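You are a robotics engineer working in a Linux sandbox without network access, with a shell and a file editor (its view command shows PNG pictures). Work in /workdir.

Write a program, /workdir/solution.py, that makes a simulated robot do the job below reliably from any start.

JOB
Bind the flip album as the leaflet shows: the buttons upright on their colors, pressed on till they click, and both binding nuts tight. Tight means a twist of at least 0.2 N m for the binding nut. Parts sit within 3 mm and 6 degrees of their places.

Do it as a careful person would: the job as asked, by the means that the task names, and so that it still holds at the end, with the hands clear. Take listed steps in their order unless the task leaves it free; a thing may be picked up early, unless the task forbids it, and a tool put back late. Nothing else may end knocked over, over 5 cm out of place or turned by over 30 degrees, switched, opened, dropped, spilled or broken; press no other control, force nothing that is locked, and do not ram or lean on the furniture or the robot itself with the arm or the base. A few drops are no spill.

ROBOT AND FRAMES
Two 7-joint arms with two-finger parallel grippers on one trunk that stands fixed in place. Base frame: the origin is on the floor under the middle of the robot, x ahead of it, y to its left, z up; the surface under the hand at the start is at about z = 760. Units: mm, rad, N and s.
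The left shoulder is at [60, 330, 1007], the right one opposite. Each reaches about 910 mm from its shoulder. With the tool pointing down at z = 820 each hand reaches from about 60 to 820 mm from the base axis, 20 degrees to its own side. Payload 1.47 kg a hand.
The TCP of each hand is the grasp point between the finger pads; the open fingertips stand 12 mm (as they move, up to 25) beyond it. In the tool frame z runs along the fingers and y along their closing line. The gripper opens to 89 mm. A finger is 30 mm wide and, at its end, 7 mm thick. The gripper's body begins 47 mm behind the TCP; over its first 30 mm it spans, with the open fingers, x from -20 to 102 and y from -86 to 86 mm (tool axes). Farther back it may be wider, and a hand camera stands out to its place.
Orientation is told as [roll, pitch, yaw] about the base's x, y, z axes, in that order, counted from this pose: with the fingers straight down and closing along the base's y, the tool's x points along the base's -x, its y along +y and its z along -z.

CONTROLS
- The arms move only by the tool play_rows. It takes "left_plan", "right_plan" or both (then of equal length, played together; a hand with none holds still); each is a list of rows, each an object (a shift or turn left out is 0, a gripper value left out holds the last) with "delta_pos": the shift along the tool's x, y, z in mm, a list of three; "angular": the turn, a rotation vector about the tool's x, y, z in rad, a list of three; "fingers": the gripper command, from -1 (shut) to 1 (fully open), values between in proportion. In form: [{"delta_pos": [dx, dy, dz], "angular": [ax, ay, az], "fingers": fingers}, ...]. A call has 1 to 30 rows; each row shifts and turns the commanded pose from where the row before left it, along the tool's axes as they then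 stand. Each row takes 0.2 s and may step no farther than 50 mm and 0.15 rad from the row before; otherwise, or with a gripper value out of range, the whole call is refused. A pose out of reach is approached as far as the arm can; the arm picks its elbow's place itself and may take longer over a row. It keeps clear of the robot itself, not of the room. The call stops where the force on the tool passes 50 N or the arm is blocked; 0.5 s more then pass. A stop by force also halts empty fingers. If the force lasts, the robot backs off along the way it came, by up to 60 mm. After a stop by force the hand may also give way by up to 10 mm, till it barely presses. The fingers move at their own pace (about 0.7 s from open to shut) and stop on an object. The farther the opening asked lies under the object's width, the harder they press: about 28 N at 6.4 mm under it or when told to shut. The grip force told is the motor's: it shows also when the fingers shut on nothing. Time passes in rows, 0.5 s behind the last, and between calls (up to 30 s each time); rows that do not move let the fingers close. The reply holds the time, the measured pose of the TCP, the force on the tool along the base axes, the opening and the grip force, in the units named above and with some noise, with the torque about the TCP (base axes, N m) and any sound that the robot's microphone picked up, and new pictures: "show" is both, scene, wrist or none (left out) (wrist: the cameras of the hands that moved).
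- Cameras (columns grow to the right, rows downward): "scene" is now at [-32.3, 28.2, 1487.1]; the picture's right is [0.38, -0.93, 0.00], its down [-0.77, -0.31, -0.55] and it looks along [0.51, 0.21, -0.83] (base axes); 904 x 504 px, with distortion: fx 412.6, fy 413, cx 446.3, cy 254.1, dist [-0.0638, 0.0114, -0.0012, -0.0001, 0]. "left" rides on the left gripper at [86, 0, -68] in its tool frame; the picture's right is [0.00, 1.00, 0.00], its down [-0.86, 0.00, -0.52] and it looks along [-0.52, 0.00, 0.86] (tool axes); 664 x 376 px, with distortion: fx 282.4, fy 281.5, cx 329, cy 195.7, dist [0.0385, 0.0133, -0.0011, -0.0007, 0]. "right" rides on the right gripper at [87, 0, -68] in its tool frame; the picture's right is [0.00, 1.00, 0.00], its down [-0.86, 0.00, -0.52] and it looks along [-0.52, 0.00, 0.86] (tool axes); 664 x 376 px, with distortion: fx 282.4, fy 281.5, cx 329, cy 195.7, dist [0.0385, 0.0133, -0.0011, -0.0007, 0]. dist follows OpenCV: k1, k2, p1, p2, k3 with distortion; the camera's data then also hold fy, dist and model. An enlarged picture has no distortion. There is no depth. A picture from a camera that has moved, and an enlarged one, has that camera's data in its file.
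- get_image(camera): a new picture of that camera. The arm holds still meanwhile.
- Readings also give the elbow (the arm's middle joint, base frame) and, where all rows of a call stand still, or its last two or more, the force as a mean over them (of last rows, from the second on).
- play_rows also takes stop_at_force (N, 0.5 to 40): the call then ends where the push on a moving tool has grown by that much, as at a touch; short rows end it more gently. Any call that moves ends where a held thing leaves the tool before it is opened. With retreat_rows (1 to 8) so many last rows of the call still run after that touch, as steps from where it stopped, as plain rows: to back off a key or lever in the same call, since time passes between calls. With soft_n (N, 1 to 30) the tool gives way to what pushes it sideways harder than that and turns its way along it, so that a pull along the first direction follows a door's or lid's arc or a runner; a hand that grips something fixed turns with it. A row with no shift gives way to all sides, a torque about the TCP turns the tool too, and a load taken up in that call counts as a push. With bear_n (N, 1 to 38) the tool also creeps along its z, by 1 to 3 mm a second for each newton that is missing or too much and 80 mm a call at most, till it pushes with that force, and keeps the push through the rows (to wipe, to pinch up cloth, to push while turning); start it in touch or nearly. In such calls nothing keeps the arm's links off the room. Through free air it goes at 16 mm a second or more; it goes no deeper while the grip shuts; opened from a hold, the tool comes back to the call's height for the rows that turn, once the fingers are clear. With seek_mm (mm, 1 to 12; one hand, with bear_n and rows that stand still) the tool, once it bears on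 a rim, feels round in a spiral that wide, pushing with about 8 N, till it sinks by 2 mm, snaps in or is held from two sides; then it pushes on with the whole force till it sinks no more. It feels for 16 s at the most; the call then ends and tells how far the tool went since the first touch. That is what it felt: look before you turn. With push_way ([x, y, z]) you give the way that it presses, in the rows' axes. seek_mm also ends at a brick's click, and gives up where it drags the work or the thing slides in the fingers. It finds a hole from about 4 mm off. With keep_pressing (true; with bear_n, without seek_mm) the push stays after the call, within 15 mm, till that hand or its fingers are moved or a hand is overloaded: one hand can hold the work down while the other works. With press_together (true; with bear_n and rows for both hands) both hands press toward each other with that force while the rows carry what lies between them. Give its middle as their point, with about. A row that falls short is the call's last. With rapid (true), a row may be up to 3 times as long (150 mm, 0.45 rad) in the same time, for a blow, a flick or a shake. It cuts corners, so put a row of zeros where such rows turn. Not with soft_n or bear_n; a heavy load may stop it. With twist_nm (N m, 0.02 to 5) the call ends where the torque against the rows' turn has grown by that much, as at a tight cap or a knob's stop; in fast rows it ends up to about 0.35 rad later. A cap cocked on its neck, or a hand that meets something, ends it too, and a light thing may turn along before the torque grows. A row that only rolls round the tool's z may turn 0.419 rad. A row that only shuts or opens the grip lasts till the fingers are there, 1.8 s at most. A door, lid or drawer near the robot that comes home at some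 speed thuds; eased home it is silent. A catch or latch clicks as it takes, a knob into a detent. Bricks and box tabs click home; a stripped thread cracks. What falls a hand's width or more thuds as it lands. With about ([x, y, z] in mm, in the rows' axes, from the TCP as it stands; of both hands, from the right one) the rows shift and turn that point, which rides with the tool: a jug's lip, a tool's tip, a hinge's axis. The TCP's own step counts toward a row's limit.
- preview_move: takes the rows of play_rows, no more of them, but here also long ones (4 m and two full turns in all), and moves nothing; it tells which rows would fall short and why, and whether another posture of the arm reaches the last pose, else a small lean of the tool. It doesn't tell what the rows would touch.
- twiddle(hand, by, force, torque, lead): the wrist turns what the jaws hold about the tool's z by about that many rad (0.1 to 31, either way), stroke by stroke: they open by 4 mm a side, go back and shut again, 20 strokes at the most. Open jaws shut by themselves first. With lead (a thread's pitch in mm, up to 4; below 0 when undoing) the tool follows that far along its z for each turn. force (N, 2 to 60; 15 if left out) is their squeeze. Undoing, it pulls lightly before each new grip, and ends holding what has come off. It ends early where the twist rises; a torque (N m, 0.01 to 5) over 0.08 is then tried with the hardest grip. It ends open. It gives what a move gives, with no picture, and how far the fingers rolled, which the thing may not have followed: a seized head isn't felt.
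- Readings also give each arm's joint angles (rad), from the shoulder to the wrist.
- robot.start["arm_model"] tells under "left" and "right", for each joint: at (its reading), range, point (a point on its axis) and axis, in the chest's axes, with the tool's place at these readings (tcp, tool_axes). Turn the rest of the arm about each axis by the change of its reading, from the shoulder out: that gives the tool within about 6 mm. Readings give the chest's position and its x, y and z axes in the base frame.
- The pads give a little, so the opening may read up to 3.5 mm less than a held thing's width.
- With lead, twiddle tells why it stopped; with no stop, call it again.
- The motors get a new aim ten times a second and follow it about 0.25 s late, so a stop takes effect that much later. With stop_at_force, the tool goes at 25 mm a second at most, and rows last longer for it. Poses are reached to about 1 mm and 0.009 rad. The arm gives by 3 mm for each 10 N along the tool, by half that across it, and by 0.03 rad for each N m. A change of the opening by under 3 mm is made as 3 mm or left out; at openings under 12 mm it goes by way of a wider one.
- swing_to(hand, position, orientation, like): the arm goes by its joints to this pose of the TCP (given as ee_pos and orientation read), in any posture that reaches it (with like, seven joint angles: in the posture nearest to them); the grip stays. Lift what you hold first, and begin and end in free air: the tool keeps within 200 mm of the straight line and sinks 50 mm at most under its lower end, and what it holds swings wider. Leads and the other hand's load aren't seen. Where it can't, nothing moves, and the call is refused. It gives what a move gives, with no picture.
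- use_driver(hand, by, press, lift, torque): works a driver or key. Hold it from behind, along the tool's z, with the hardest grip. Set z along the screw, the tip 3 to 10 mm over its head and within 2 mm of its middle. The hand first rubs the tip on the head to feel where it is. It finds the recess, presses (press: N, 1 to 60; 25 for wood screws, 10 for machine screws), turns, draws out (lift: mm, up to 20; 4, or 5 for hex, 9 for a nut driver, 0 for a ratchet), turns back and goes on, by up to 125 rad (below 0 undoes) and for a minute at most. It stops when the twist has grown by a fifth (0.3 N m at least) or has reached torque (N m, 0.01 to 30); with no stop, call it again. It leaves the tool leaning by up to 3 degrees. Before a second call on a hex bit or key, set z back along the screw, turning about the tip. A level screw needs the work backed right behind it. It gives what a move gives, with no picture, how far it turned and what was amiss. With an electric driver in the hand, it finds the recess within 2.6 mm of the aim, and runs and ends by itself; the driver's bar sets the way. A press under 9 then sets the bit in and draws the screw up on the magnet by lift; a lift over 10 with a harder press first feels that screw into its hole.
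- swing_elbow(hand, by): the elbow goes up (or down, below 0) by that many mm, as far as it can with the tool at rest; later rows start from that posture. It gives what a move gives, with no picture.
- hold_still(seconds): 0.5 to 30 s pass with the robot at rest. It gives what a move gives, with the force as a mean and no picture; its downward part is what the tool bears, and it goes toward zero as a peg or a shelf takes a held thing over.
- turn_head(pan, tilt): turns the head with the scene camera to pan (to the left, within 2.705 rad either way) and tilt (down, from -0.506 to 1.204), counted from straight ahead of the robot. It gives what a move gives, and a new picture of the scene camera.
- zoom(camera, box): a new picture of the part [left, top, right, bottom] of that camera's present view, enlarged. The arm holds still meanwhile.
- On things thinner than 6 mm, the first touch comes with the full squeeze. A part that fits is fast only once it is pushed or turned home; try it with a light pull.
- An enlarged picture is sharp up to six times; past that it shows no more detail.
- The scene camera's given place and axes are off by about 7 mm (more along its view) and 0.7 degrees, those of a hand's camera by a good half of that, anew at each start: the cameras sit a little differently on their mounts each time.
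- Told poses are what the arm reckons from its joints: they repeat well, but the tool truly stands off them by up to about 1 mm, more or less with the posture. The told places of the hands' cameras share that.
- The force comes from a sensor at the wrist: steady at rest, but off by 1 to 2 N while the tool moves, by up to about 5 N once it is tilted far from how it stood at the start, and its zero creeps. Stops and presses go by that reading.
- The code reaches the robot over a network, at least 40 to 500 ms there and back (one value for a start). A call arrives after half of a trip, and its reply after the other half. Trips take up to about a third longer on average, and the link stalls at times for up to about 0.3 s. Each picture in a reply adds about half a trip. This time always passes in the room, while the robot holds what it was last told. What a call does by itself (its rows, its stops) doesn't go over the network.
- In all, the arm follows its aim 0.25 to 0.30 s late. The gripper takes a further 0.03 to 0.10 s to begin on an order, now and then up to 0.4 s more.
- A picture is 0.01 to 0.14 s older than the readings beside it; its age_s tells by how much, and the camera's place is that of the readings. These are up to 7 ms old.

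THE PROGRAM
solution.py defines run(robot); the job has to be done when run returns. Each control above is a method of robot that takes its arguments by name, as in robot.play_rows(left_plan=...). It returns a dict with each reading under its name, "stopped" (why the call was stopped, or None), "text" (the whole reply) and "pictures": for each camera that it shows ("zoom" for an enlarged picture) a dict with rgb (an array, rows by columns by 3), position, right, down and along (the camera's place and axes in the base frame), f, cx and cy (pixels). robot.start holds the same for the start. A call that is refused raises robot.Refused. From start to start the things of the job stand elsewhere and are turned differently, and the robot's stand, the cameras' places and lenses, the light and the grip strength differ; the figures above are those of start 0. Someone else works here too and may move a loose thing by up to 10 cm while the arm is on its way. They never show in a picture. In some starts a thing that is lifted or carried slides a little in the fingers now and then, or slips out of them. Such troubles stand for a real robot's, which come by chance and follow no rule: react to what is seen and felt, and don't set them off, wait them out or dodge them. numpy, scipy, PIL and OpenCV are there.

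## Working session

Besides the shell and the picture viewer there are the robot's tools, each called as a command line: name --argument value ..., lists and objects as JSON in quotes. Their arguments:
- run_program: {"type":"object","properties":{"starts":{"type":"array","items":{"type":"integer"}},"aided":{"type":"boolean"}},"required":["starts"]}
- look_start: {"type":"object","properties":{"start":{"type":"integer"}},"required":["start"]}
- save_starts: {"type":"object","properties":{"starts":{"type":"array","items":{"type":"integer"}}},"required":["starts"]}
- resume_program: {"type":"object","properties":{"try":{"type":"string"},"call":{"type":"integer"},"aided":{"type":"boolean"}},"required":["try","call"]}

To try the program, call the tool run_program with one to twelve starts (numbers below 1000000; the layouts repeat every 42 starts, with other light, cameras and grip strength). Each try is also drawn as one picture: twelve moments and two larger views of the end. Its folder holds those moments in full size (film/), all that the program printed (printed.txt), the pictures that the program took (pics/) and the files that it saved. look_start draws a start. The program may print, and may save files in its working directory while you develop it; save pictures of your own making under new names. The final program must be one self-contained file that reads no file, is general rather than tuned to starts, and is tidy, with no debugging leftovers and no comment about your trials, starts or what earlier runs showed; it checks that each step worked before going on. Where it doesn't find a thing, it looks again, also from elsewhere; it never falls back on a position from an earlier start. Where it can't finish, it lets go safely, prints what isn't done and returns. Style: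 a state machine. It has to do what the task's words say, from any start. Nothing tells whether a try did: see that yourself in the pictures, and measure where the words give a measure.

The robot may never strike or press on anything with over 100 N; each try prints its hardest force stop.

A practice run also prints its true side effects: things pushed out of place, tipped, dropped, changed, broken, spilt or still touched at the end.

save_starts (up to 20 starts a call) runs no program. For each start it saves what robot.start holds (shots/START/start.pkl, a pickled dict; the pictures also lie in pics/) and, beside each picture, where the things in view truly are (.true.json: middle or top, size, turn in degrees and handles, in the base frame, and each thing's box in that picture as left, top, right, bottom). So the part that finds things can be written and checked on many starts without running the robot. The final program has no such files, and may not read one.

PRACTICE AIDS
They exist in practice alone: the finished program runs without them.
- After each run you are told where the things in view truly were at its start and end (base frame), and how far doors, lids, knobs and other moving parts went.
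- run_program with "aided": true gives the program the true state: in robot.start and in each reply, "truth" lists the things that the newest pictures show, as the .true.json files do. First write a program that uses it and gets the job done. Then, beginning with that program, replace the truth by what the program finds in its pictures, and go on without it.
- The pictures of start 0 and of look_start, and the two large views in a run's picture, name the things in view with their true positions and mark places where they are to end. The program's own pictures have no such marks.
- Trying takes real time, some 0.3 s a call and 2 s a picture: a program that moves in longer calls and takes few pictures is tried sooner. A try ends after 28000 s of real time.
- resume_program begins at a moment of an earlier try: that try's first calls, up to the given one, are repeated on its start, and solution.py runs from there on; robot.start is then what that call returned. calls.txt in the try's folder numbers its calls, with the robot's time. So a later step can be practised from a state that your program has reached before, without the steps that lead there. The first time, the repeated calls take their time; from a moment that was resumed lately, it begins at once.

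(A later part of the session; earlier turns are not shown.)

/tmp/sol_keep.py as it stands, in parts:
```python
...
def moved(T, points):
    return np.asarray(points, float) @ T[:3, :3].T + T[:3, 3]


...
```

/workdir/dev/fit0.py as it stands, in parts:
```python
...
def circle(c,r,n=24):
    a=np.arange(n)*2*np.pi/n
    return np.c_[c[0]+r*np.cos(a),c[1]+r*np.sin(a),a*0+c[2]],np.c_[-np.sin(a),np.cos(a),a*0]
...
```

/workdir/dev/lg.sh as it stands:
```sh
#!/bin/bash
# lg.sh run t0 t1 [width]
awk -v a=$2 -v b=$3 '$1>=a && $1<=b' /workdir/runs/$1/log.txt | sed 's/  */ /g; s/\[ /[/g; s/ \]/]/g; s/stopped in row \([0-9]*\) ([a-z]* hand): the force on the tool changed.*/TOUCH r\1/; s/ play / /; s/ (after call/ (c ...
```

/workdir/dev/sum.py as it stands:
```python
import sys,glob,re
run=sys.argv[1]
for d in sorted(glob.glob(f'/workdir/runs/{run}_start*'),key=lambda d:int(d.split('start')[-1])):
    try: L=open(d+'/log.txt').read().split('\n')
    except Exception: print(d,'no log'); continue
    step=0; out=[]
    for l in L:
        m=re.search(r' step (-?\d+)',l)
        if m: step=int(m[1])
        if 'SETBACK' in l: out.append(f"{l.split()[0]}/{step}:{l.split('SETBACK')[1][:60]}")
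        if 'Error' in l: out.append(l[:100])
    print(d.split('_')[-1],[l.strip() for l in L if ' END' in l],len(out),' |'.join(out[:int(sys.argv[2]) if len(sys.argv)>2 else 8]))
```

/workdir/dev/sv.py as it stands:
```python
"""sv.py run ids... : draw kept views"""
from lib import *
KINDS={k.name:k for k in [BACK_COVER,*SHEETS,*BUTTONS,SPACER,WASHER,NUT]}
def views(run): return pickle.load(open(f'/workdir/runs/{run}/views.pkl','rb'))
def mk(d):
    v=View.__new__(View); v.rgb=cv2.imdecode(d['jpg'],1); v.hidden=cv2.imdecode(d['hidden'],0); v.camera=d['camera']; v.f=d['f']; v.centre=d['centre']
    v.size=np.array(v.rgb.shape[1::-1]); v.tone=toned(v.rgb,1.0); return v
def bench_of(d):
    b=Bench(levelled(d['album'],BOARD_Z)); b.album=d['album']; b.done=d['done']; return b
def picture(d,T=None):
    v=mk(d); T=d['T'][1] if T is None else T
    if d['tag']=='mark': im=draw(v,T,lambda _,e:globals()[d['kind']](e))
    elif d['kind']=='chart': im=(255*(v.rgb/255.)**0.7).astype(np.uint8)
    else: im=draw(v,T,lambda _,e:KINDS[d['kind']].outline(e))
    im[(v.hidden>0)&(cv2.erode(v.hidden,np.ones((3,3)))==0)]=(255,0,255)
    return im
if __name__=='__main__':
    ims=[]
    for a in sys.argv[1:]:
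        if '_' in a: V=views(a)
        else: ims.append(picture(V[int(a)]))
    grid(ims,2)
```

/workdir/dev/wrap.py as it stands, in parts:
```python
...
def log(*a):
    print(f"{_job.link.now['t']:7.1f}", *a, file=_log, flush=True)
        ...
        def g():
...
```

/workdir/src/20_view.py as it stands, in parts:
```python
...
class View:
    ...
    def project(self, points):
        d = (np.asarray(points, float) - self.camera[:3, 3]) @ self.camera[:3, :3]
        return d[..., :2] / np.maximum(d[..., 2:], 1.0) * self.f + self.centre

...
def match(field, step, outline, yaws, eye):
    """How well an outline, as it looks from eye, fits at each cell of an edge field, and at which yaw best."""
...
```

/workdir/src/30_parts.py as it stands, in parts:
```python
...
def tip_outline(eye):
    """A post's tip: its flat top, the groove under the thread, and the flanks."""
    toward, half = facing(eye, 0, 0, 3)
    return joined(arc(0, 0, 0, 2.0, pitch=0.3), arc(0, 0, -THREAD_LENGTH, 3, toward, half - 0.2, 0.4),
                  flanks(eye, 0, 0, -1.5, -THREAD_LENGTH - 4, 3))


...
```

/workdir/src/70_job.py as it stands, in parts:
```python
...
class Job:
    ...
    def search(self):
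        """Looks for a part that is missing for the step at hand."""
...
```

run_program --starts '[0,5,13]' --aided true

```text
start 0: the program ran to its end; ended at 641 s after 444 calls; force stops 0; side effects: none; picture: runs/024_start0/film.png
truly, at the start (base frame, mm): spacer strip middle [387.0, -140.0, 778.0], turned -90.0 degrees; green album page middle [423.0, 345.0, 779.0], turned -90.0 degrees; spacer strip middle [431.0, -140.0, 778.0], turned -90.0 degrees; cream album page middle [527.0, 500.0, 779.0], turned -90.0 degrees; spacer strip middle [475.0, -140.0, 778.0], turned -90.0 degrees; purple album page middle [423.0, 15.0, 779.0], turned -90.0 degrees; spacer strip middle [519.0, -140.0, 778.0], turned -90.0 degrees; orange album page middle [423.0, 500.0, 779.0], turned -90.0 degrees; spacer strip middle [563.0, -140.0, 778.0], turned -90.0 degrees; album front cover middle [527.0, 345.0, 778.0], turned -90.0 degrees; washer middle [395.0, 210.0, 776.0], turned -90.0 degrees; washer middle [395.0, 150.0, 776.0], turned -90.0 degrees; pumpkin button middle [354.0, 18.0, 769.0], turned -111.0 degrees; ghost button middle [606.0, 75.0, 765.0], turned 5.0 degrees; cat button middle [552.0, -6.0, 771.0], turned 70.0 degrees; bat button middle [584.0, 306.0, 771.0], turned 86.0 degrees
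truly, at the end (base frame, mm): spacer strip middle [494.0, 180.0, 815.0], turned -90.0 degrees; green album page middle [474.0, 179.0, 791.0], turned -90.0 degrees; spacer strip middle [494.0, 180.0, 799.0], turned -90.0 degrees; cream album page middle [474.0, 179.0, 799.0], turned -90.0 degrees; spacer strip middle [494.0, 179.0, 784.0], turned -90.0 degrees; purple album page middle [474.0, 180.0, 806.0], turned -90.0 degrees; spacer strip middle [494.0, 180.0, 792.0], turned -90.0 degrees; orange album page middle [474.0, 179.0, 814.0], turned -90.0 degrees; spacer strip middle [494.0, 179.0, 807.0], turned -90.0 degrees; album front cover middle [474.0, 180.0, 822.0], turned -90.0 degrees; washer middle [395.0, 210.0, 776.0], turned -90.0 degrees; washer middle [395.0, 150.0, 776.0], turned -90.0 degrees; pumpkin button middle [461.0, 222.0, 826.0], turned -91.0 degrees; ghost button middle [461.0, 194.0, 826.0], turned -90.0 degrees; cat button middle [461.0, 166.0, 826.0], turned -90.0 degrees; bat button middle [544.0, 179.0, 771.0], turned -90.0 degrees
Setback: the posts do not show clearly.
Setback: the fingers did not get hold of the ghost button.
Setback: the fingers did not get hold of the ghost button.
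Setback: the fingers did not get hold of the ghost button.
Setback: the ghost button slipped out of the fingers.
Setback: stopped in row 1 (left hand): the held thing left the tool; the commanded pose is now the measured one.
Setback: the posts do not show clearly.
Setback: the album does not show clearly.
Setback: the album does not show clearly.
Setback: the album does not show clearly.
Setback: the album does not show clearly.
Setback: the album does not show clearly.
Setback: the album does not show clearly.
Setback: the album does not show clearly.
Setback: the album does not show clearly.
Setback: the album does not show clearly.
Setback: the album does not show clearly.
Setback: the album does not show clearly.
Setback: the album does not show clearly.
Setback: the album does not show clearly.
Not done: bat button, washer, washer, nut, nut

start 5: the program ran to its end; ended at 651 s after 420 calls; force stops 0; side effects: al bat is still touched; picture: runs/024_start5/film.png
truly, at the start (base frame, mm): spacer strip middle [537.0, -240.0, 778.0], turned -90.0 degrees; green album page middle [573.0, 245.0, 779.0], turned -90.0 degrees; spacer strip middle [581.0, -240.0, 778.0], turned -90.0 degrees; cream album page middle [677.0, 400.0, 779.0], turned -90.0 degrees; spacer strip middle [625.0, -240.0, 778.0], turned -90.0 degrees; purple album page middle [573.0, -85.0, 779.0], turned -90.0 degrees; spacer strip middle [669.0, -240.0, 778.0], turned -90.0 degrees; orange album page middle [573.0, 400.0, 779.0], turned -90.0 degrees; spacer strip middle [713.0, -240.0, 778.0], turned -90.0 degrees; album front cover middle [677.0, 245.0, 778.0], turned -90.0 degrees; washer middle [545.0, 110.0, 776.0], turned -90.0 degrees; washer middle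 [545.0, 50.0, 776.0], turned -90.0 degrees; pumpkin button middle [503.0, -193.0, 768.0], turned -24.0 degrees; ghost button middle [725.0, 3.0, 771.0], turned 40.0 degrees; cat button middle [632.0, -36.0, 771.0], turned -51.0 degrees; bat button middle [755.0, -300.0, 765.0], turned -137.0 degrees
truly, at the end (base frame, mm): green album page middle [625.0, 79.0, 791.0], turned -90.0 degrees; cream album page middle [626.0, 79.0, 799.0], turned -90.0 degrees; purple album page middle [626.0, 80.0, 806.0], turned -90.0 degrees; orange album page middle [626.0, 79.0, 814.0], turned -90.0 degrees; album front cover middle [626.0, 79.0, 822.0], turned -90.0 degrees; washer middle [545.0, 110.0, 776.0], turned -90.0 degrees; washer middle [545.0, 50.0, 776.0], turned -90.0 degrees; pumpkin button middle [613.0, 121.0, 826.0], turned -90.0 degrees; ghost button middle [613.0, 93.0, 826.0], turned -90.0 degrees; cat button middle [613.0, 65.0, 826.0], turned -90.0 degrees; bat button middle [654.0, 79.0, 837.0], turned -90.0 degrees; binding nut middle [728.0, 60.0, 775.0], turned 50.0 degrees; album back cover middle [626.0, 79.0, 806.0], turned -90.0 degrees; album parts board middle [625.0, 80.0, 770.0], turned -90.0 degrees; album leaflet middle [877.0, 155.0, 895.0], turned -89.0 degrees; pack flap middle [784.0, -110.0, 771.0], turned to -0.0 degrees (shut 0.0, open 90.0)
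truly, parts that move: pack flap turns from 0 (shut) to 90 (open) degrees: -0 at the start, -0 to -0 on the way, -0 at the end
Setback: the posts do not show clearly.
Setback: the album does not show clearly.
Setback: the album does not show clearly.
Setback: the album does not show clearly.
Setback: the album does not show clearly.
Setback: the album does not show clearly.
Setback: the album does not show clearly.
Setback: the album does not show clearly.
Setback: the album does not show clearly.
Setback: the album does not show clearly.
Setback: the album does not show clearly.
Setback: the album does not show clearly.
Setback: the album does not show clearly.
Setback: the right arm fell short.
Not done: bat button, washer, washer, nut, nut

start 13: the program ran to its end; ended at 195 s after 174 calls; force stops 0; side effects: al bat on the floor; picture: runs/024_start13/film.png
truly, at the start (base frame, mm): spacer strip middle [537.0, -190.0, 778.0], turned -90.0 degrees; green album page middle [573.0, 295.0, 779.0], turned -90.0 degrees; spacer strip middle [581.0, -190.0, 778.0], turned -90.0 degrees; cream album page middle [677.0, 450.0, 779.0], turned -90.0 degrees; spacer strip middle [625.0, -190.0, 778.0], turned -90.0 degrees; purple album page middle [573.0, -35.0, 779.0], turned -90.0 degrees; spacer strip middle [669.0, -190.0, 778.0], turned -90.0 degrees; orange album page middle [573.0, 450.0, 779.0], turned -90.0 degrees; spacer strip middle [713.0, -190.0, 778.0], turned -90.0 degrees; album front cover middle [677.0, 295.0, 778.0], turned -90.0 degrees; washer middle [545.0, 160.0, 776.0], turned -90.0 degrees; washer middle [545.0, 100.0, 776.0], turned -90.0 degrees; pumpkin button middle [502.0, 200.0, 768.0], turned 111.0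 degrees; ghost button middle [665.0, -46.0, 771.0], turned -105.0 degrees; cat button middle [557.0, 61.0, 771.0], turned -39.0 degrees; bat button middle [504.0, -186.0, 769.0], turned 167.0 degrees
truly, at the end (base frame, mm): spacer strip middle [571.0, 148.0, 774.0], turned -86.0 degrees; green album page middle [553.0, 147.0, 787.0], turned -85.0 degrees; spacer strip middle [565.0, -189.0, 778.0], turned -91.0 degrees; cream album page middle [668.0, 450.0, 779.0], turned -91.0 degrees; spacer strip middle [579.0, 149.0, 784.0], turned -94.0 degrees; purple album page middle [558.0, -34.0, 779.0], turned -91.0 degrees; spacer strip middle [653.0, -190.0, 778.0], turned -91.0 degrees; orange album page middle [564.0, 451.0, 779.0], turned -91.0 degrees; spacer strip middle [697.0, -191.0, 778.0], turned -91.0 degrees; album front cover middle [666.0, 295.0, 778.0], turned -91.0 degrees; washer middle [533.0, 163.0, 777.0], turned -91.0 degrees; washer middle [531.0, 102.0, 776.0], turned -89.0 degrees; pumpkin button middle [495.0, 201.0, 770.0], turned 107.0 degrees; ghost button middle [650.0, -46.0, 771.0], turned -105.0 degrees; cat button middle [543.0, 62.0, 771.0], turned -40.0 degrees; bat button middle [589.0, -223.0, 11.0], turned -161.0 degrees
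Setback: the spacer did not go on.
Setback: the album does not show clearly.
Setback: the album does not show clearly.
Setback: the album does not show clearly.
Setback: the album does not show clearly.
Setback: the album does not show clearly.
Setback: the album does not show clearly.
Setback: the album does not show clearly.
Setback: the album does not show clearly.
Setback: the album does not show clearly.
Setback: the album does not show clearly.
Setback: the album does not show clearly.
Setback: the album does not show clearly.
Not done: spacer, cream page, spacer, purple page, spacer, orange page, spacer, front cover, pumpkin button, ghost button, cat button, bat button, washer, washer, nut, nut
```

```bash
cd /workdir; python dev/sum.py 024 14
```

```text
start0 ['641.4 END 13'] 20 400.6/10: the posts do not show clearly |435.8/11: the fingers did not get hold of the ghost button |449.6/11: the fingers did not get hold of the ghost button |464.9/11: the fingers did not get hold of the ghost button |479.8/11: the ghost button slipped out of the fingers |480.4/11: stopped in row 1 (left hand): the held thing left the tool; |519.9/11: the posts do not show clearly |597.4/13: the album does not show clearly |599.6/13: the album does not show clearly |602.2/13: the album does not show clearly |604.5/13: the album does not show clearly |606.8/13: the album does not show clearly |609.1/13: the album does not show clearly |611.4/13: the album does not show clearly
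start5 ['651.1 END 13'] 13 621.5/13: the posts do not show clearly |623.6/13: the album does not show clearly |625.8/13: the album does not show clearly |627.9/13: the album does not show clearly |630.1/13: the album does not show clearly |632.2/13: the album does not show clearly |634.6/13: the album does not show clearly |636.8/13: the album does not show clearly |639.1/13: the album does not show clearly |641.2/13: the album does not show clearly |643.4/13: the album does not show clearly |645.5/13: the album does not show clearly |647.8/13: the album does not show clearly
start13 ['195.1 END 2'] 13 162.3/2: the spacer did not go on |165.2/2: the album does not show clearly |166.9/2: the album does not show clearly |168.7/2: the album does not show clearly |170.4/2: the album does not show clearly |172.1/2: the album does not show clearly |173.9/2: the album does not show clearly |175.6/2: the album does not show clearly |177.2/2: the album does not show clearly |178.9/2: the album does not show clearly |180.7/2: the album does not show clearly |182.4/2: the album does not show clearly |184.1/2: the album does not show clearly
```

```bash
cd /workdir; dev/lg.sh 024_start13 128 167 200; echo; dev/lg.sh 024_start0 420 482 200
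```

```text
 129.3 c86 r 26 [331.3 -541.3 1060.8] [-0. 0. 0.5] F [-0.3 -0.1 -0.4] w 18.0 0.0 
 136.6 c87 l 29 [629.7 -62.1 884.2] [0. 0. 1.83] F [0.1 0.1 0.3] w 70.0 0.1 
 136.6 measure#20 spacer 0.95 shift [-0.93 1.78 -3.88] turn [2.79 0.42 -0.45] [632.91 -79.68 768.12] yaw -0.6 lean [2.8 0.4] | err [-1.11 0.47 -3.87] true yaw -90.0 tilt 0
 136.6 CHOOSE step 2 (c 88)
 136.6 plan spacer left binds gap 12 w 14 G [-0. -25.14 26.4] yaw 90.0 lean [-10.3 0.] tool [632.65 -104.82 794.52] yaw 89.4 lean [-10.3 0.1] goal [644.44 129.22 794.37] yaw 0.1 lean [0. 0.] cpu 0.1
 136.6 PICK step 2 (c 88)
 138.9 c89 l 5 [634.1 -104.9 825.8] [0. 0.18 1.56] F [-0.1 0.4 0.9] w 25.9 0.0 
 141.3 c90 l 5 4.0 [633.1 -106.5 818.] [0. 0.18 1.56] F [0.3 0.1 0.8] w 25.9 0.0 
 143.1 c91 l 6 4.0 [633.3 -105.7 808.3] [0. 0.18 1.56] F [0.1 -0.4 0.7] w 25.9 0.1 
 144.9 c92 l 6 4.0 [633. -105. 794.1] [0. 0.18 1.56] F [0.2 -0.4 0.6] w 25.9 0.0 
 145.9 c93 l 1 [633. -104.9 794.2] [0. 0.18 1.56] F [0.1 -0.2 0.6] w 14.0 20.5 
 147.1 c94 l 3 [632.8 -104.4 806.5] [0. 0.18 1.56] F [-0.1 -0.4 0.6] w 14.0 20.8 
 147.1 CARRY step 2 (c 94)
 149.8 c95 l 10 [602.4 104.3 875.5] [-0.01 0.18 1.57] F [0. -0.3 0.4] w 14.0 20.3 
 149.8 ALIGN step 2 (c 95)
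 149.8 measure#21 spacer 0.73 shift [0.1 0.92 1.67] turn [1.36 -0.06 0.36] [602.65 130.41 851.06] yaw 0.2 lean [1.3 -0.3] | err [-0.34 0.48 -1.94] true yaw -90.0 tilt 0
 149.8 holes#22 0.70 shift [-0.16 -0.92 1.21] turn [-0.93 -0.07 0.01] | err [-0.49 0.51 -1.73] true yaw -90.0 tilt 0
 149.8 mark#24 0.72 shift [-0.43 -0.01 -0.]
 149.8 mark#25 0.47 shift [6.1 -0.31 0.]
 149.8 album shift [2.93 1.54 -0.08] [627.37 130.71 780.49] yaw -4.6 lean [0. 0.]
 149.8 INSERT step 2 (c 100)
 152.0 c101 l 4 [645.9 104.7 874.9] [0. 0.19 1.48] F [0. -0.5 0.9] w 14.0 20.3 
 153.8 c102 l 6 4.0 [645.8 104. 869.1] [0. 0.19 1.48] F [0.1 -0.3 1.1] w 14.0 20.1 
 155.0 c103 l 3 4.0 [645.4 103.6 865.2] [0. 0.18 1.49] F [0.2 -0.3 0.9] w 14.0 20.5 
 156.7 c104 l 5 4.0 [645.1 103.9 862.1] [0. 0.18 1.49] F [0.5 -0.1 3.7] w 14.0 20.5 
 158.4 c105 l 9 4.0 [646.1 103.8 847.7] [-0. 0.18 1.49] F [-0.2 -0.3 0.] w 14.0 20.9 TOUCH r6
 159.6 c106 l 6 6.0 [645.7 103.3 847.] [-0.01 0.18 1.49] F [-0.1 -0.1 0.9] w 14.0 20.6 TOUCH r3
 161.0 c107 l 6 8.0 [646. 103.3 846.4] [-0. 0.19 1.49] F [-0.3 -0.3 1.3] w 14.0 20.5 TOUCH r3
 162.3 c108 l 6 10.0 [646. 103.4 845.8] [-0. 0.18 1.49] F [0.3 -0.2 0.6] w 14.0 20.8 TOUCH r4
 162.3 !! SETBACK the spacer did not go on
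 162.3 RECOVER step 2 (c 108)
 163.9 c109 l 5 [645.3 103.9 883.2] [-0. 0.19 1.49] F [0.2 -0.2 0.1] w 14.0 21.0 
 163.9 CARRY step 2 (c 109)
 165.2 c110 l 3 [601.1 104.2 875.8] [0. 0.18 1.57] F [0. -0.5 0.4] w 14.0 20.5 
 165.2 ALIGN step 2 (c 110)
 165.2 measure#26 spacer 0.70 shift [0.53 0.12 4.26] turn [12.22 -0.17 -1.22] [601.46 129.51 856.84] yaw -0.9 lean [12.6 -0.1] | err [-0.53 1.16 -3.09] true yaw -91.0 tilt 15
 165.2 holes#27 0.66 shift [-0.22 -1.51 2.51] turn [0.27 -0.02 -0.03] | err [-0.75 -0.33 -0.58] true yaw -91.0 tilt 15
 165.2 mark#29 0.13 shift [-3.09 -5.24 -0.]
 165.2 !! SETBACK the album does not show clearly
 165.2 RECOVER step 2 (c 114)
 165.2 CARRY step 2 (c 114)
 166.9 c115 l 2 [602.7 104.2 876.8] [0. 0.18 1.57] F [0.1 -0.2 -0.2] w 14.0 20.6 
 166.9 ALIGN step 2 (c 115)
 166.9 measure#30 spacer 0.81 shift [0.17 0.37 -1.75] turn [1.21 0.01 0.15] [603.05 128.38 858.59] yaw -0.9 lean [14.1 -0.2] | err [0.06 0.11 -2.32] true yaw -91.0 tilt 15
 166.9 holes#31 0.78 shift [-0.16 -0.64 1.41] turn [0.26 0.02 0.] | err [-0.1 -0.52 -0.9] true yaw -91.0 tilt 15
 166.9 mark#33 0.16 shift [-13.21 10.43 -0.]
 166.9 !! SETBACK the album does not show clearly
 166.9 RECOVER step 2 (c 119)
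 166.9 CARRY step 2 (c 119)

 420.8 c285 l 4 [482.8 226.8 941.4] [0. -0. 0.27] F [0. -0.3 0.6] w 70.0 0.1 
 420.8 measure#83 pumpkin button 0.87 shift [0.82 -0.58 1.45] turn [0.16 0.2 -1.04] [463.33 221.12 832.07] yaw -0.8 lean [0.2 0.2] | err [0.32 0.14 1.07] true yaw -91.0 tilt 0
 420.8 CHOOSE step 11 (c 286)
 420.8 plan ghost button left binds gap 12 w 22 G [0. 0. 21.92] yaw -90.0 lean [0. 0.] tool [606.1 74.04 791.99] yaw 5.9 lean [0. 0.] goal [462.62 193.7 830.62] yaw 0.2 lean [0. 0.] cpu 0.1
 420.8 LOOK step 11 (c 286)
 424.5 c287 l 10 [625.8 76. 878.8] [0. 0. 0.1] F [0.3 0.2 0.9] w 70.0 0.1 
 424.5 measure#84 ghost button 1.00 shift [-0.76 0.6 -0.11] turn [0.18 -0.22 -0.28] [605.34 74.65 769.96] yaw 95.6 lean [0.2 0.2] | err [-0.68 -0.34 -0.04] true yaw 5.0 tilt 0
 424.5 CHOOSE step 11 (c 288)
 424.5 plan ghost button left binds gap 12 w 22 G [0. 0. 21.92] yaw -90.0 lean [0. 0.] tool [605.34 74.65 791.88] yaw 5.6 lean [0. 0.] goal [462.62 193.7 830.62] yaw 0.2 lean [0. 0.] cpu 0.1
 424.5 PICK step 11 (c 288)
 427.0 c289 l 4 [605.1 74.4 822.3] [0. 0. 0.1] F [0.2 -0.3 0.9] w 34.0 0.1 
 428.8 c290 l 5 4.0 [604.8 74.7 815.] [0. 0. 0.1] F [-0.2 -0.7 0.7] w 34.0 0.1 
 430.8 c291 l 6 4.0 [605. 74.4 805.5] [0. 0. 0.1] F [0.3 -0.7 0.8] w 34.0 0.0 
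 432.8 c292 l 6 4.0 [605.3 74.8 792.4] [0. -0.01 0.1] F [0.4 -0.2 0.9] w 34.0 0.0 
 434.2 c293 l 1 [606. 74.5 795.1] [0. -0.01 0.1] F [0. -0.1 4.3] w 15.2 0.1 
 435.8 c294 l 1 [605.8 74.6 795.] [0. -0. 0.1] F [0.5 -0.6 0.5] w 34.0 0.1 
 435.8 !! SETBACK the fingers did not get hold of the ghost button
 435.8 RECOVER step 11 (c 294)
 437.2 c295 l 3 [605. 74.6 811.6] [0. -0. 0.1] F [0.4 -0.7 0.7] w 34.4 0.1 
 437.2 CHOOSE step 11 (c 295)
 437.2 plan ghost button left binds gap 12 w 22 G [0. 0. 21.92] yaw -90.0 lean [0. 0.] tool [605.34 74.65 791.88] yaw 5.6 lean [0. 0.] goal [462.62 193.7 830.62] yaw 0.2 lean [0. 0.] cpu 0.1
 437.2 LOOK step 11 (c 295)
 439.0 c296 l 4 [625.3 76.9 879.8] [-0. 0. 0.09] F [0.4 -0.5 0.7] w 70.4 0.0 
 439.0 measure#85 ghost button 1.00 shift [0.55 0.51 0.31] turn [0.08 -0.16 -0.2] [605.89 75.15 770.27] yaw 95.4 lean [0.1 0.1] | err [-0.12 0.17 0.27] true yaw 5.0 tilt 0
 439.0 CHOOSE step 11 (c 297)
 439.0 plan ghost button left binds gap 12 w 22 G [0. 0. 21.92] yaw -90.0 lean [0. 0.] tool [605.98 75.16 791.94] yaw 5.4 lean [0. 0.] goal [462.62 193.7 830.62] yaw 0.2 lean [0. 0.] cpu 0.1
 439.0 PICK step 11 (c 297)
 441.6 c298 l 4 [606.2 74.9 822.1] [-0. 0. 0.09] F [0.2 -0.2 1.2] w 34.4 0.1 
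 443.4 c299 l 5 4.0 [605.8 75.7 816.5] [-0. 0. 0.09] F [0.4 -0.3 0.9] w 34.4 0.0 
 445.2 c300 l 5 4.0 [606.2 75.1 806.5] [-0. 0. 0.09] F [0.5 -0.3 0.8] w 34.4 0.1 
 447.0 c301 l 5 4.0 [605.7 75. 791.8] [-0. 0. 0.09] F [0.1 -0.8 0.3] w 34.4 0.1 
 448.4 c302 l 1 [606.4 74.6 795.] [0. -0. 0.09] F [0.5 -1. 4.3] w 15.2 0.1 
 449.6 c303 l 1 [606.1 75.3 792.] [0. -0. 0.09] F [0.5 -0.4 0.6] w 34.0 0.0 
 449.6 !! SETBACK the fingers did not get hold of the ghost button
 449.6 RECOVER step 11 (c 303)
 451.0 c304 l 3 [606.1 75.4 814.8] [0. -0. 0.09] F [0.3 -0.6 0.5] w 34.0 0.0 
 451.0 CHOOSE step 11 (c 304)
 451.0 plan ghost button left binds gap 12 w 22 G [0. 0. 21.92] yaw -90.0 lean [0. 0.] tool [605.98 75.16 791.94] yaw 5.4 lean [0. 0.] goal [462.62 193.7 830.62] yaw 0.2 lean [0. 0.] cpu 0.2
 451.0 LOOK step 11 (c 304)
 452.8 c305 l 4 [625.9 77.1 880.6] [0. -0. 0.09] F [0.6 -0.7 0.6] w 70.0 0.0 
 452.8 measure#86 ghost button 1.00 shift [1.32 3.24 0.38] turn [0.08 -0.21 5.1] [607.3 78.4 770.4] yaw 100.5 lean [0.2 0.1] | err [-0.71 0.41 0.4] true yaw 10.0 tilt 0
 452.8 CHOOSE step 11 (c 306)
 452.8 plan ghost button left binds gap 6 w 22 G [0. 0. 21.92] yaw -90.0 lean [0. 0.] tool [607.39 78.4 792.07] yaw 10.5 lean [0. 0.] goal [462.62 193.7 830.62] yaw 0.2 lean [0. 0.] cpu 0.3
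 452.8 PICK step 11 (c 306)
 455.5 c307 l 4 [607.5 78.3 823.1] [0.01 0. 0.18] F [0.4 -0.4 0.7] w 28.0 0.1 
 457.6 c308 l 6 4.0 [607.7 78.3 815.4] [0.01 0. 0.18] F [0.4 -0.7 0.8] w 28.0 0.1 
 459.6 c309 l 6 4.0 [608. 78.2 806.2] [0.01 0. 0.18] F [0.5 -0.2 1.] w 28.0 0.1 
 461.3 c310 l 5 4.0 [608. 78.7 792.2] [-0. 0. 0.18] F [0.5 -0.4 0.6] w 28.0 0.2 
 463.3 c311 l 1 [608.6 77.6 794.8] [-0.01 -0.01 0.18] F [0.3 -0.4 6.6] w 14.8 0.1 
 464.9 c312 l 1 [608.4 77.7 794.8] [-0. -0. 0.18] F [0.4 -0.4 0.4] w 28.0 0.0 
 464.9 !! SETBACK the fingers did not get hold of the ghost button
 464.9 RECOVER step 11 (c 312)
 466.8 c313 l 5 [607.4 78.3 829.5] [-0. -0. 0.18] F [0.4 -0.6 0.6] w 28.0 0.1 
 466.8 CHOOSE step 11 (c 313)
 466.8 plan ghost button left binds gap 6 w 22 G [0. 0. 21.92] yaw -90.0 lean [0. 0.] tool [607.39 78.4 792.07] yaw 10.5 lean [0. 0.] goal [462.62 193.7 830.62] yaw 0.2 lean [0. 0.] cpu 0.2
 466.8 LOOK step 11 (c 313)
 468.6 c314 l 4 [607.2 91.4 881.3] [-0.11 -0.16 0.19] F [0.5 -0.6 0.5] w 70.0 0.1 
 468.6 measure#87 ghost button 1.00 shift [0.28 0.01 0.21] turn [0.34 -0.32 -0.03] [607.67 78.41 770.36] yaw 100.4 lean [0.2 0.4] | err [-0.37 0.43 0.36] true yaw 10.0 tilt 0
 468.6 CHOOSE step 11 (c 315)
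 468.6 plan ghost button left binds gap 6 w 22 G [0. 0. 21.92] yaw -90.0 lean [0. 0.] tool [607.81 78.4 792.03] yaw 10.4 lean [0. 0.] goal [462.62 193.7 830.62] yaw 0.2 lean [0. 0.] cpu 0.2
 468.6 PICK step 11 (c 315)
 471.4 c316 l 4 [608. 77.9 827.1] [0. 0. 0.18] F [0.2 -0.5 0.5] w 28.0 0.1 
 473.1 c317 l 5 4.0 [607.6 78.1 815.9] [0. 0. 0.18] F [0.4 -0.1 0.9] w 27.6 0.0 
 475.2 c318 l 6 4.0 [607.8 78.1 805.1] [0. 0. 0.18] F [0.2 -0.2 0.5] w 27.6 0.0 
 477.1 c319 l 6 4.0 [607.6 78.5 792.] [0. 0. 0.18] F [0.2 -0.3 0.7] w 27.6 0.0 
 478.4 c320 l 1 [607.5 78.4 792.2] [0. 0. 0.18] F [0.2 -0.6 0.8] w 22.0 24.5 
 479.8 c321 l 3 [607.3 78.5 804.3] [0. 0. 0.18] F [0.7 -0.5 0.6] w 11.6 0.0 
 479.8 !! SETBACK the ghost button slipped out of the fingers
 479.8 RECOVER step 11 (c 321)
 480.4 c322 l 4 [607.2 78.5 803.4] [0. 0. 0.18] F [0.5 -0.2 0.6] w 14.8 0.1 stopped in row 1 (left hand): the held thing left the tool; the commanded pose is now the measured one
 480.4 !! SETBACK stopped in row 1 (left hand): the held thing left the tool; the commanded pose is now the measured one
 480.4 RECOVER step 11 (c 322)
 482.0 c323 l 4 [608.1 78.4 829.5] [0. 0. 0.18] F [0.5 -0.5 0.5] w 14.8 0.1 
 482.0 CHOOSE step 11 (c 323)
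 482.0 plan ghost button left binds gap 6 w 22 G [0. 0. 21.92] yaw -90.0 lean [0. 0.] tool [607.81 78.4 792.03] yaw 10.4 lean [0. 0.] goal [462.62 193.7 830.62] yaw 0.2 lean [0. 0.] cpu 0.0
 482.0 SEARCH step 11 (c 323)
```

```bash
cd /workdir; for s in 0 5; do grep -h "mark#\|album shift\|holes#" runs/024_start$s/log.txt | sed 's/  */ /g; s/\[ /[/g; s/true yaw.*//' | cut -c1-110 | awk '/holes/{printf "\n%s", $0; next} /mark/{printf " | %s %s",$2,$3; next} {printf " |%s", substr($0,index($0,"]")+1,40)}' | head -14; done
```

```text
 45.4 holes#7 0.86 shift [-0.1 -0.31 0.38] turn [-0.16 -0. 0.01] | err [-0.18 -0.1 -0.2 ]  | mark#9 0.82 | mark#10 0.60 | [474.87 180.09 779.59] yaw 0.2 lean [0.
 79.4 holes#14 0.98 shift [-0.06 0.11 -0.05] turn [0.03 -0.05 0.03] | err [-0.36 -0.71 0.36]  | mark#16 0.84 | mark#17 0.80 | [474.8 179.4 780.31] yaw 0.3 lean [0. 0
 115.8 holes#21 0.89 shift [-0.08 -0.44 0.54] turn [-0.34 -0.14 0.02] | err [-0.97 -0.18 -1.18]  | mark#23 0.85 | mark#24 0.80 | [474.48 179.92 780.19] yaw 0.3 lean [0.
 151.8 holes#28 0.93 shift [-0.09 -0.01 0.12] turn [-0.13 0.02 0. ] | err [-0.02 -1. -0.08]  | mark#30 0.87 | mark#31 0.79 | [474.29 178.93 780.21] yaw 0.0 lean [0.
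 186.9 holes#35 0.90 shift [-0.06 -0.36 0.46] turn [-0.22 0.06 0.03] | err [-0.08 0.29 -0.06]  | mark#37 0.81 | mark#38 0.81 | [474.39 179.96 780.41] yaw 0.1 lean [0.
 221.7 holes#42 0.98 shift [-0.06 0.07 -0.02] turn [0. 0.01 0.01] | err [0.1 0.83 -0.3 ]  | mark#44 0.86 | mark#45 0.78 | [474.47 180.29 780.35] yaw 0.2 lean [0.
 257.5 holes#49 0.88 shift [-0.08 -0.32 0.36] turn [-0.14 0.04 0.01] | err [-0.71 -0.11 -0.85]  | mark#51 0.81 | mark#52 0.80 | [474.17 180.86 780.24] yaw 0.2 lean [0.
 295.0 holes#56 0.99 shift [-0.03 0.1 -0.05] turn [0.03 -0.04 -0. ] | err [-0.03 -0.03 -0.53]  | mark#58 0.86 | mark#59 0.81 | [474.6 180.22 780.26] yaw 0.0 lean [0. 
 332.6 holes#63 0.94 shift [-0.09 -0.34 0.43] turn [-0.22 -0.16 0.03] | err [0.32 0.5 -0.83]  | mark#65 0.82 | mark#66 0.83 | [475.01 180.78 780.18] yaw 0.3 lean [0.
 365.7 holes#70 0.97 shift [-0.08 0.02 0.08] turn [-0.08 0.01 0. ] | err [-0. 0.24 -0.17]  | mark#72 0.85 | mark#73 0.83 | [475.02 180. 780.41] yaw 0.2 lean [0. 0 | mark#77 0.72 | mark#78 0.75 | mark#80 0.71 | mark#81 0.73 | mark#82 0.95 | [475.67 179.75 780.82] yaw 0.2 lean [0. | mark#91 0.56 | mark#92 0.79 | mark#94 0.74 | mark#95 0.78 | mark#96 0.67 | [476.45 178.89 780.68] yaw 0.0 lean [0. | mark#100 0.84 | mark#101 0.52 | mark#102 0.51 | [476.38 180.35 779.3 ] yaw 0.2 lean [0. | mark#106 0.84 | mark#107 0.00 | mark#109 0.85 | mark#110 0.15 | mark#112 0.83 | mark#113 0.22 | mark#115 0.82 | mark#116 0.20 | mark#118 0.84 | mark#119 0.20 | mark#121 0.84 | mark#122 0.14 | mark#124 0.85 | mark#125 0.15 | mark#127 0.85 | mark#128 0.19 | mark#130 0.84 | mark#131 0.13 | mark#133 0.86 | mark#134 0.21 | mark#136 0.85 | mark#137 0.12 | mark#139 0.84 | mark#140 0.13 | mark#142 0.84 | mark#143 0.23
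 66.9 holes#7 0.95 shift [0.11 0.09 0.27] turn [-0.16 -0.07 0.06] | err [0.44 -0.16 -1.95]  | mark#9 0.74 | mark#10 0.92 | [625.87 79.76 779.11] yaw -0.1 lean [0.
 108.8 holes#14 0.98 shift [0.06 0.69 -0.27] turn [0.04 0.09 0.04] | err [-0.25 0.84 0.34]  | mark#16 0.82 | mark#17 0.82 | [625.21 81.03 780.28] yaw 0.2 lean [0. 
 155.1 holes#21 0.94 shift [0.11 -0.04 0.13] turn [-0.08 -0.06 0.07] | err [0.83 -0. -1.82]  | mark#23 0.78 | mark#24 0.91 | [625.96 80.06 779.71] yaw 0.1 lean [0. 
 198.8 holes#28 0.90 shift [0.06 0.2 -0.24] turn [0.07 0.04 0. ] | err [-0.13 0.44 -0.68]  | mark#30 0.86 | mark#31 0.81 | [625.09 80.22 780.18] yaw 0.2 lean [0. 
 243.5 holes#35 0.94 shift [0.11 0.06 0.19] turn [-0.12 -0.01 0.07] | err [-0.13 0.31 -2.06]  | mark#37 0.77 | mark#38 0.91 | [625.58 80.72 779.13] yaw 0.2 lean [0. 
 279.2 holes#42 0.98 shift [-0.04 0.21 -0.14] turn [0.03 -0.08 0.01] | err [0.42 0.85 -1.03]  | mark#44 0.85 | mark#45 0.84 | [625.07 80.44 779.83] yaw -0.1 lean [0.
 320.4 holes#49 0.97 shift [0.12 0.1 0.34] turn [-0.2 -0.03 0.03] | err [1.4 -0.62 -1.36]  | mark#51 0.78 | mark#52 0.83 | [626.08 80.03 779.65] yaw -0.3 lean [0.
 360.2 holes#56 0.98 shift [0.02 0.17 -0.12] turn [0.15 -0.12 -0. ] | err [0.66 -0.34 0.43]  | mark#58 0.83 | mark#59 0.81 | [625.44 80.33 780.41] yaw -0.0 lean [0.
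 405.6 holes#63 0.95 shift [0.11 0.1 0.33] turn [-0.14 -0.05 0.05] | err [1.33 -0.18 -0.06]  | mark#65 0.73 | mark#66 0.84 | [626.75 79.37 780.6 ] yaw -0.1 lean [0.
 447.0 holes#70 0.98 shift [-0.1 0.1 0.08] turn [-0.03 -0.26 -0.01] | err [-0.26 -0.49 0.24]  | mark#72 0.88 | mark#73 0.79 | [625.7 80.33 780.27] yaw 0.3 lean [0. 0 | mark#77 0.81 | mark#78 0.84 | mark#79 0.94 | [626.26 79.98 780.76] yaw 0.3 lean [0.  | mark#84 0.78 | mark#85 0.81 | mark#86 0.68 | [626.67 78.94 780.25] yaw 0.3 lean [0.  | mark#90 0.82 | mark#91 0.75 | mark#92 0.62 | [626.33 78.88 780.07] yaw 0.1 lean [0.  | mark#96 0.84 | mark#97 0.43 | mark#99 0.89 | mark#100 0.17 | mark#102 0.86 | mark#103 0.20 | mark#105 0.87 | mark#106 0.20 | mark#108 0.84 | mark#109 0.18 | mark#111 0.86 | mark#112 0.19 | mark#114 0.84 | mark#115 0.21 | mark#117 0.85 | mark#118 0.18 | mark#120 0.89 | mark#121 0.17 | mark#123 0.86 | mark#124 0.18 | mark#126 0.88 | mark#127 0.18 | mark#129 0.86 | mark#130 0.18 | mark#132 0.85 | mark#133 0.17
```

```bash
cd /workdir; cat > dev/ins.py <<'EOF'
import sys,glob,re
"""one line per insert / press / pick: z, Fz, touches"""
want=sys.argv[2].split(',') if len(sys.argv)>2 else ['INSERT']
for d in sorted(glob.glob(f'/workdir/runs/{sys.argv[1]}*')):
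    print(d.split('/')[-1]); on=False; row=''
    for l in open(d+'/log.txt'):
        m=re.match(r'\s*([\d.]+) ([A-Z_]+) step (-?\d+)',l)
        if m:
            if row: print(row)
            on=m[2] in want; row=f'{m[1]} {m[2][:3]} s{m[3]}:' if on else ''
        elif on and re.search(r' c\d+ ',l):
            v=[[float(x) for x in g.split()] for g in re.findall(r'\[([-\d. e]+)\]',l)]
            row+=f' {v[0][2]:.1f}/{v[2][2]:.1f}'+('T' if 'force on the tool' in l else '')+('snap' if 'snap' in l else '')+('LEFT' if 'left the tool' in l else '')
        elif on and 'SETBACK' in l: row+=' !!'
EOF
python dev/ins.py 024_start[05] INSERT,PRESS; cd dev; export OMP_NUM_THREADS=1; python sv.py 024_start13 25 21 024_start0 10 91 96 101
```

```text
024_start0
45.4 INS s0: 870.0/0.1 865.9/-0.1 862.1/-0.4 856.4/-0.2 809.4/0.3 806.8/0.5T
79.4 INS s1: 860.4/-0.1 856.5/0.1 852.8/-0.2 847.3/-0.3 806.7/0.0 804.3/1.2T
115.8 INS s2: 870.0/0.0 866.8/0.1 863.0/0.0 856.8/0.2 818.6/0.3 815.3/0.3T
151.8 INS s3: 860.1/-0.2 856.6/0.1 853.5/0.3 847.4/0.5 814.7/0.1 812.7/0.5T
186.9 INS s4: 870.2/0.5 866.4/0.4 863.4/0.3 857.7/0.5 850.2/0.1T 826.4/0.3 822.6/5.0
221.7 INS s5: 861.6/0.3 856.7/0.6 853.4/-0.2 848.1/0.3 822.7/0.0 820.4/1.1T
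257.5 INS s6: 868.4/0.4 865.3/0.5 862.2/0.6 856.9/0.4 850.1/0.3T 833.1/0.5 829.8/4.8
295.0 INS s7: 861.6/0.2 856.5/0.8 853.0/0.2 848.8/0.3 842.4/0.5T 830.2/0.5 828.5/1.9T
332.6 INS s8: 869.6/0.7 866.2/0.3 861.7/0.3 856.3/0.9 841.0/0.5 838.5/1.3T
365.7 INS s9: 861.3/0.1 857.0/0.6 854.3/0.4 848.6/0.4 838.2/0.5 836.4/1.6T
402.9 INS s10: 871.6/0.5 857.0/0.7 853.0/0.6 848.2/0.3
410.9 PRE s10: 845.5/18.3snap 845.9/9.4
522.2 INS s11: 877.0/0.6 862.7/0.7 859.8/0.3 853.8/1.9
530.1 PRE s11: 850.2/18.0snap 850.2/7.6
559.1 INS s12: 870.4/0.3 856.1/0.4 853.1/0.6 849.3/2.5
567.4 PRE s12: 846.1/20.5snap 846.1/9.9
024_start5
66.9 INS s0: 871.3/-0.3 866.3/0.2 863.2/0.2 857.5/0.3 851.9/0.4T 810.3/0.1 807.5/3.0
108.8 INS s1: 861.5/-0.2 856.7/-0.1 853.6/0.0 847.9/0.1 842.0/0.0T 806.8/0.2 804.3/2.9
155.1 INS s2: 871.6/0.2 867.1/0.1 863.5/0.1 858.0/0.2 818.8/0.0 815.7/2.7
198.8 INS s3: 862.4/0.2 857.6/0.1 854.4/0.5 848.6/0.3 814.6/0.5 812.8/0.9T
243.5 INS s4: 869.0/0.0 866.9/0.1 863.0/0.1 857.0/0.0 826.0/0.1 823.5/3.2
279.2 INS s5: 861.6/0.2 856.5/-0.3 852.8/-0.3 848.1/0.1 841.4/0.2T 823.3/0.2 819.8/2.9
320.4 INS s6: 869.4/-0.2 866.2/0.0 863.7/0.1 857.7/0.2 833.9/0.1 831.4/3.4
360.2 INS s7: 863.3/0.4 859.2/0.1 854.8/0.3 848.6/0.0 843.4/0.6T 830.6/0.2 828.8/3.7
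405.6 INS s8: 872.0/-0.5 867.8/-0.1 863.6/-0.1 858.1/-0.1 842.5/0.1 840.6/0.8T
447.0 INS s9: 861.2/-0.1 857.0/0.3 853.1/0.2 848.1/0.1 838.5/0.0 836.5/1.1T
482.8 INS s10: 873.2/-0.3 859.9/-0.1 856.6/-0.1 850.7/0.0
490.9 PRE s10: 847.5/14.0snap 847.7/8.7
545.0 INS s11: 874.7/0.1 862.3/0.2 858.5/0.1 854.1/0.2
552.8 PRE s11: 851.0/15.6snap 851.0/7.2
577.7 INS s12: 872.0/0.1 857.6/0.1 854.2/0.4 849.3/0.3
585.4 PRE s12: 846.1/13.1snap 846.3/8.1
```

View /workdir/pics/m.png

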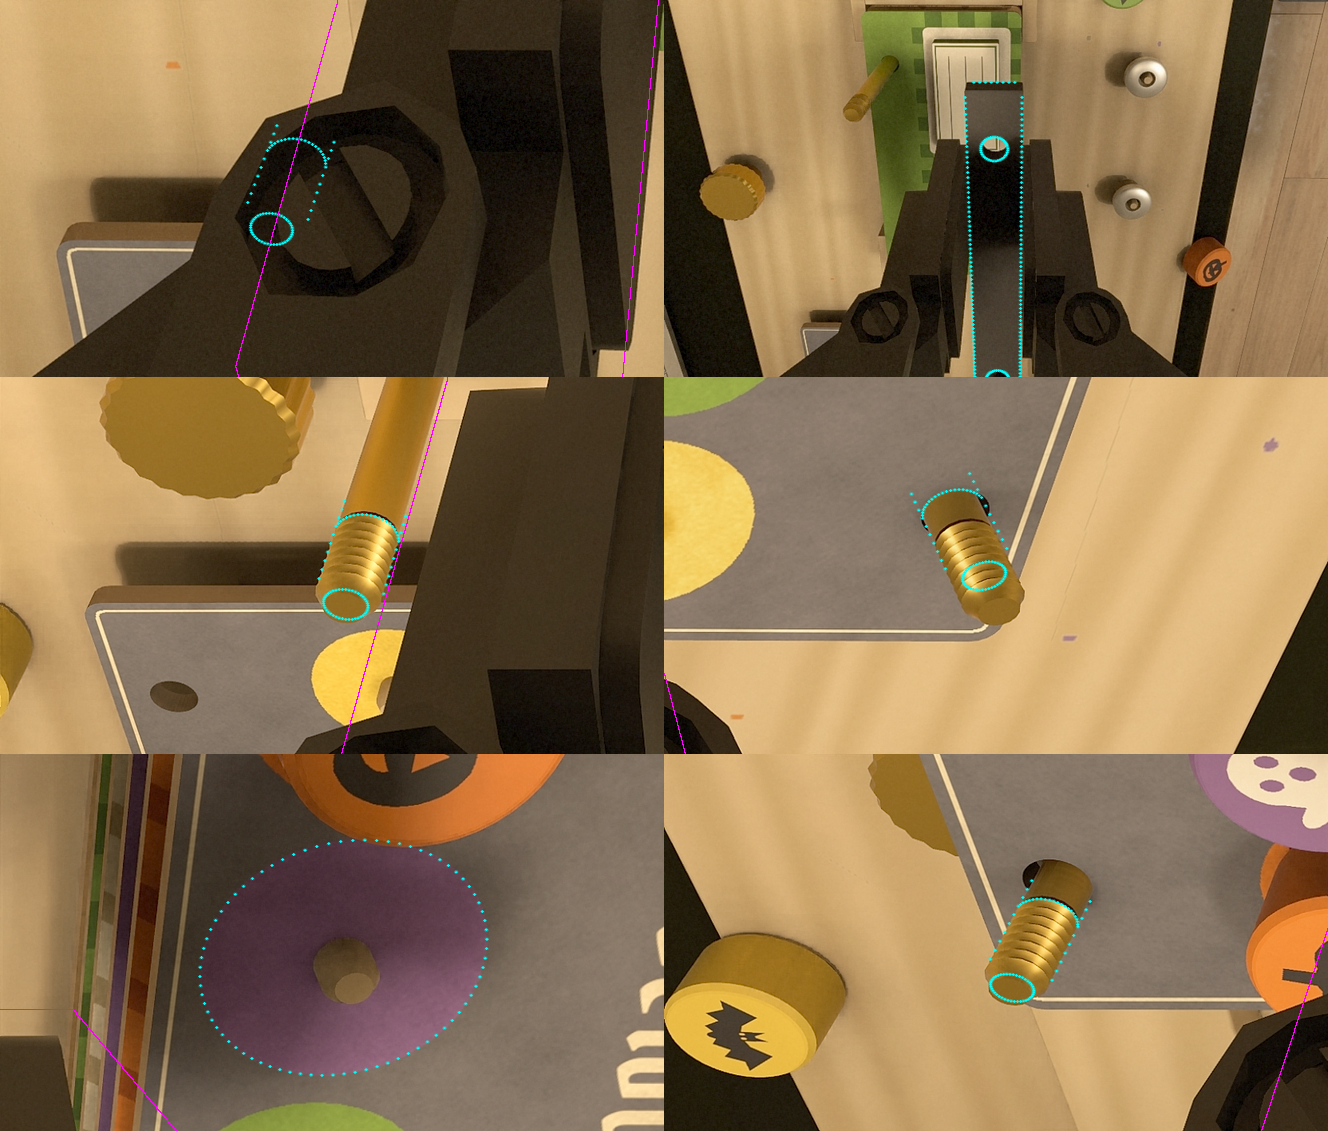

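```bash
cd /workdir/dev; export OMP_NUM_THREADS=1 OPENBLAS_NUM_THREADS=1; grep -h -m2 "force on the tool" ../runs/024_start0/log.txt | cut -c1-250; cat > w2.py <<'EOF'
from sv import *
ims=[]
for run,ids in (('024_start0',(9,10,16,17,72,73)),('024_start5',(9,10,16,17,72,73))):
    V=views(run)
    for i in ids:
        d=V[i]; v=mk(d); T=d['T'][1]; eye=v.camera[:3,3]-T[:3,3]
        az=np.arctan2(eye[1],eye[0]); ang=np.arctan2(np.hypot(*eye[:2]),eye[2])
        # plane perpendicular to the sight line
        e=eye/np.linalg.norm(eye); r=np.cross([0,0,1],e); r/=np.linalg.norm(r); u=np.cross(e,r)
        s=0.035; X,Y=np.meshgrid(np.arange(-110,110)*s,np.arange(80,-290,-1)*s)
        P=T[:3,3]+X[...,None]*r+Y[...,None]*u
        im=cv2.remap(v.rgb,v.project(P).astype(np.float32),None,cv2.INTER_CUBIC)
        im=(255*(im/255.)**0.8).astype(np.uint8)
        Q=moved(T,tip_outline(moved(np.linalg.inv(T),v.camera[:3,3]))[0]); Q=v.camera[:3,3]+(Q-v.camera[:3,3])*(np.linalg.norm(eye)/((v.camera[:3,3]-Q)@e))[:,None]-T[:3,3]
        for q in Q[::2]: cv2.circle(im,(int(110+q@r/s),int(80-q@u/s)),1,(0,255,255),-1)
        cv2.putText(im,f'{np.degrees(ang):.0f}',(2,14),0,0.5,(255,255,255)); ims.append(im)
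cv2.imwrite('/workdir/pics/m.png',np.vstack([np.hstack(ims[:6]),np.hstack(ims[6:])])[...,::-1])
EOF
python w2.py
```

```text
   58.8       c36 play l 5 4.0 [494.7 179.2 806.8] [-0.    0.01  1.58] F [ 0.2 -0.1  0.5] w 14.0 27.9   stopped in row 5 (left hand): the force on the tool changed by as much as was asked; the commanded pose now li
   92.5       c60 play l 5 4.0 [475.5 178.7 804.3] [ 0.03 -0.01  1.58] F [0.  0.2 1.2] w 58.0 26.7   stopped in row 5 (left hand): the force on the tool changed by as much as was asked; the commanded pose now li
```

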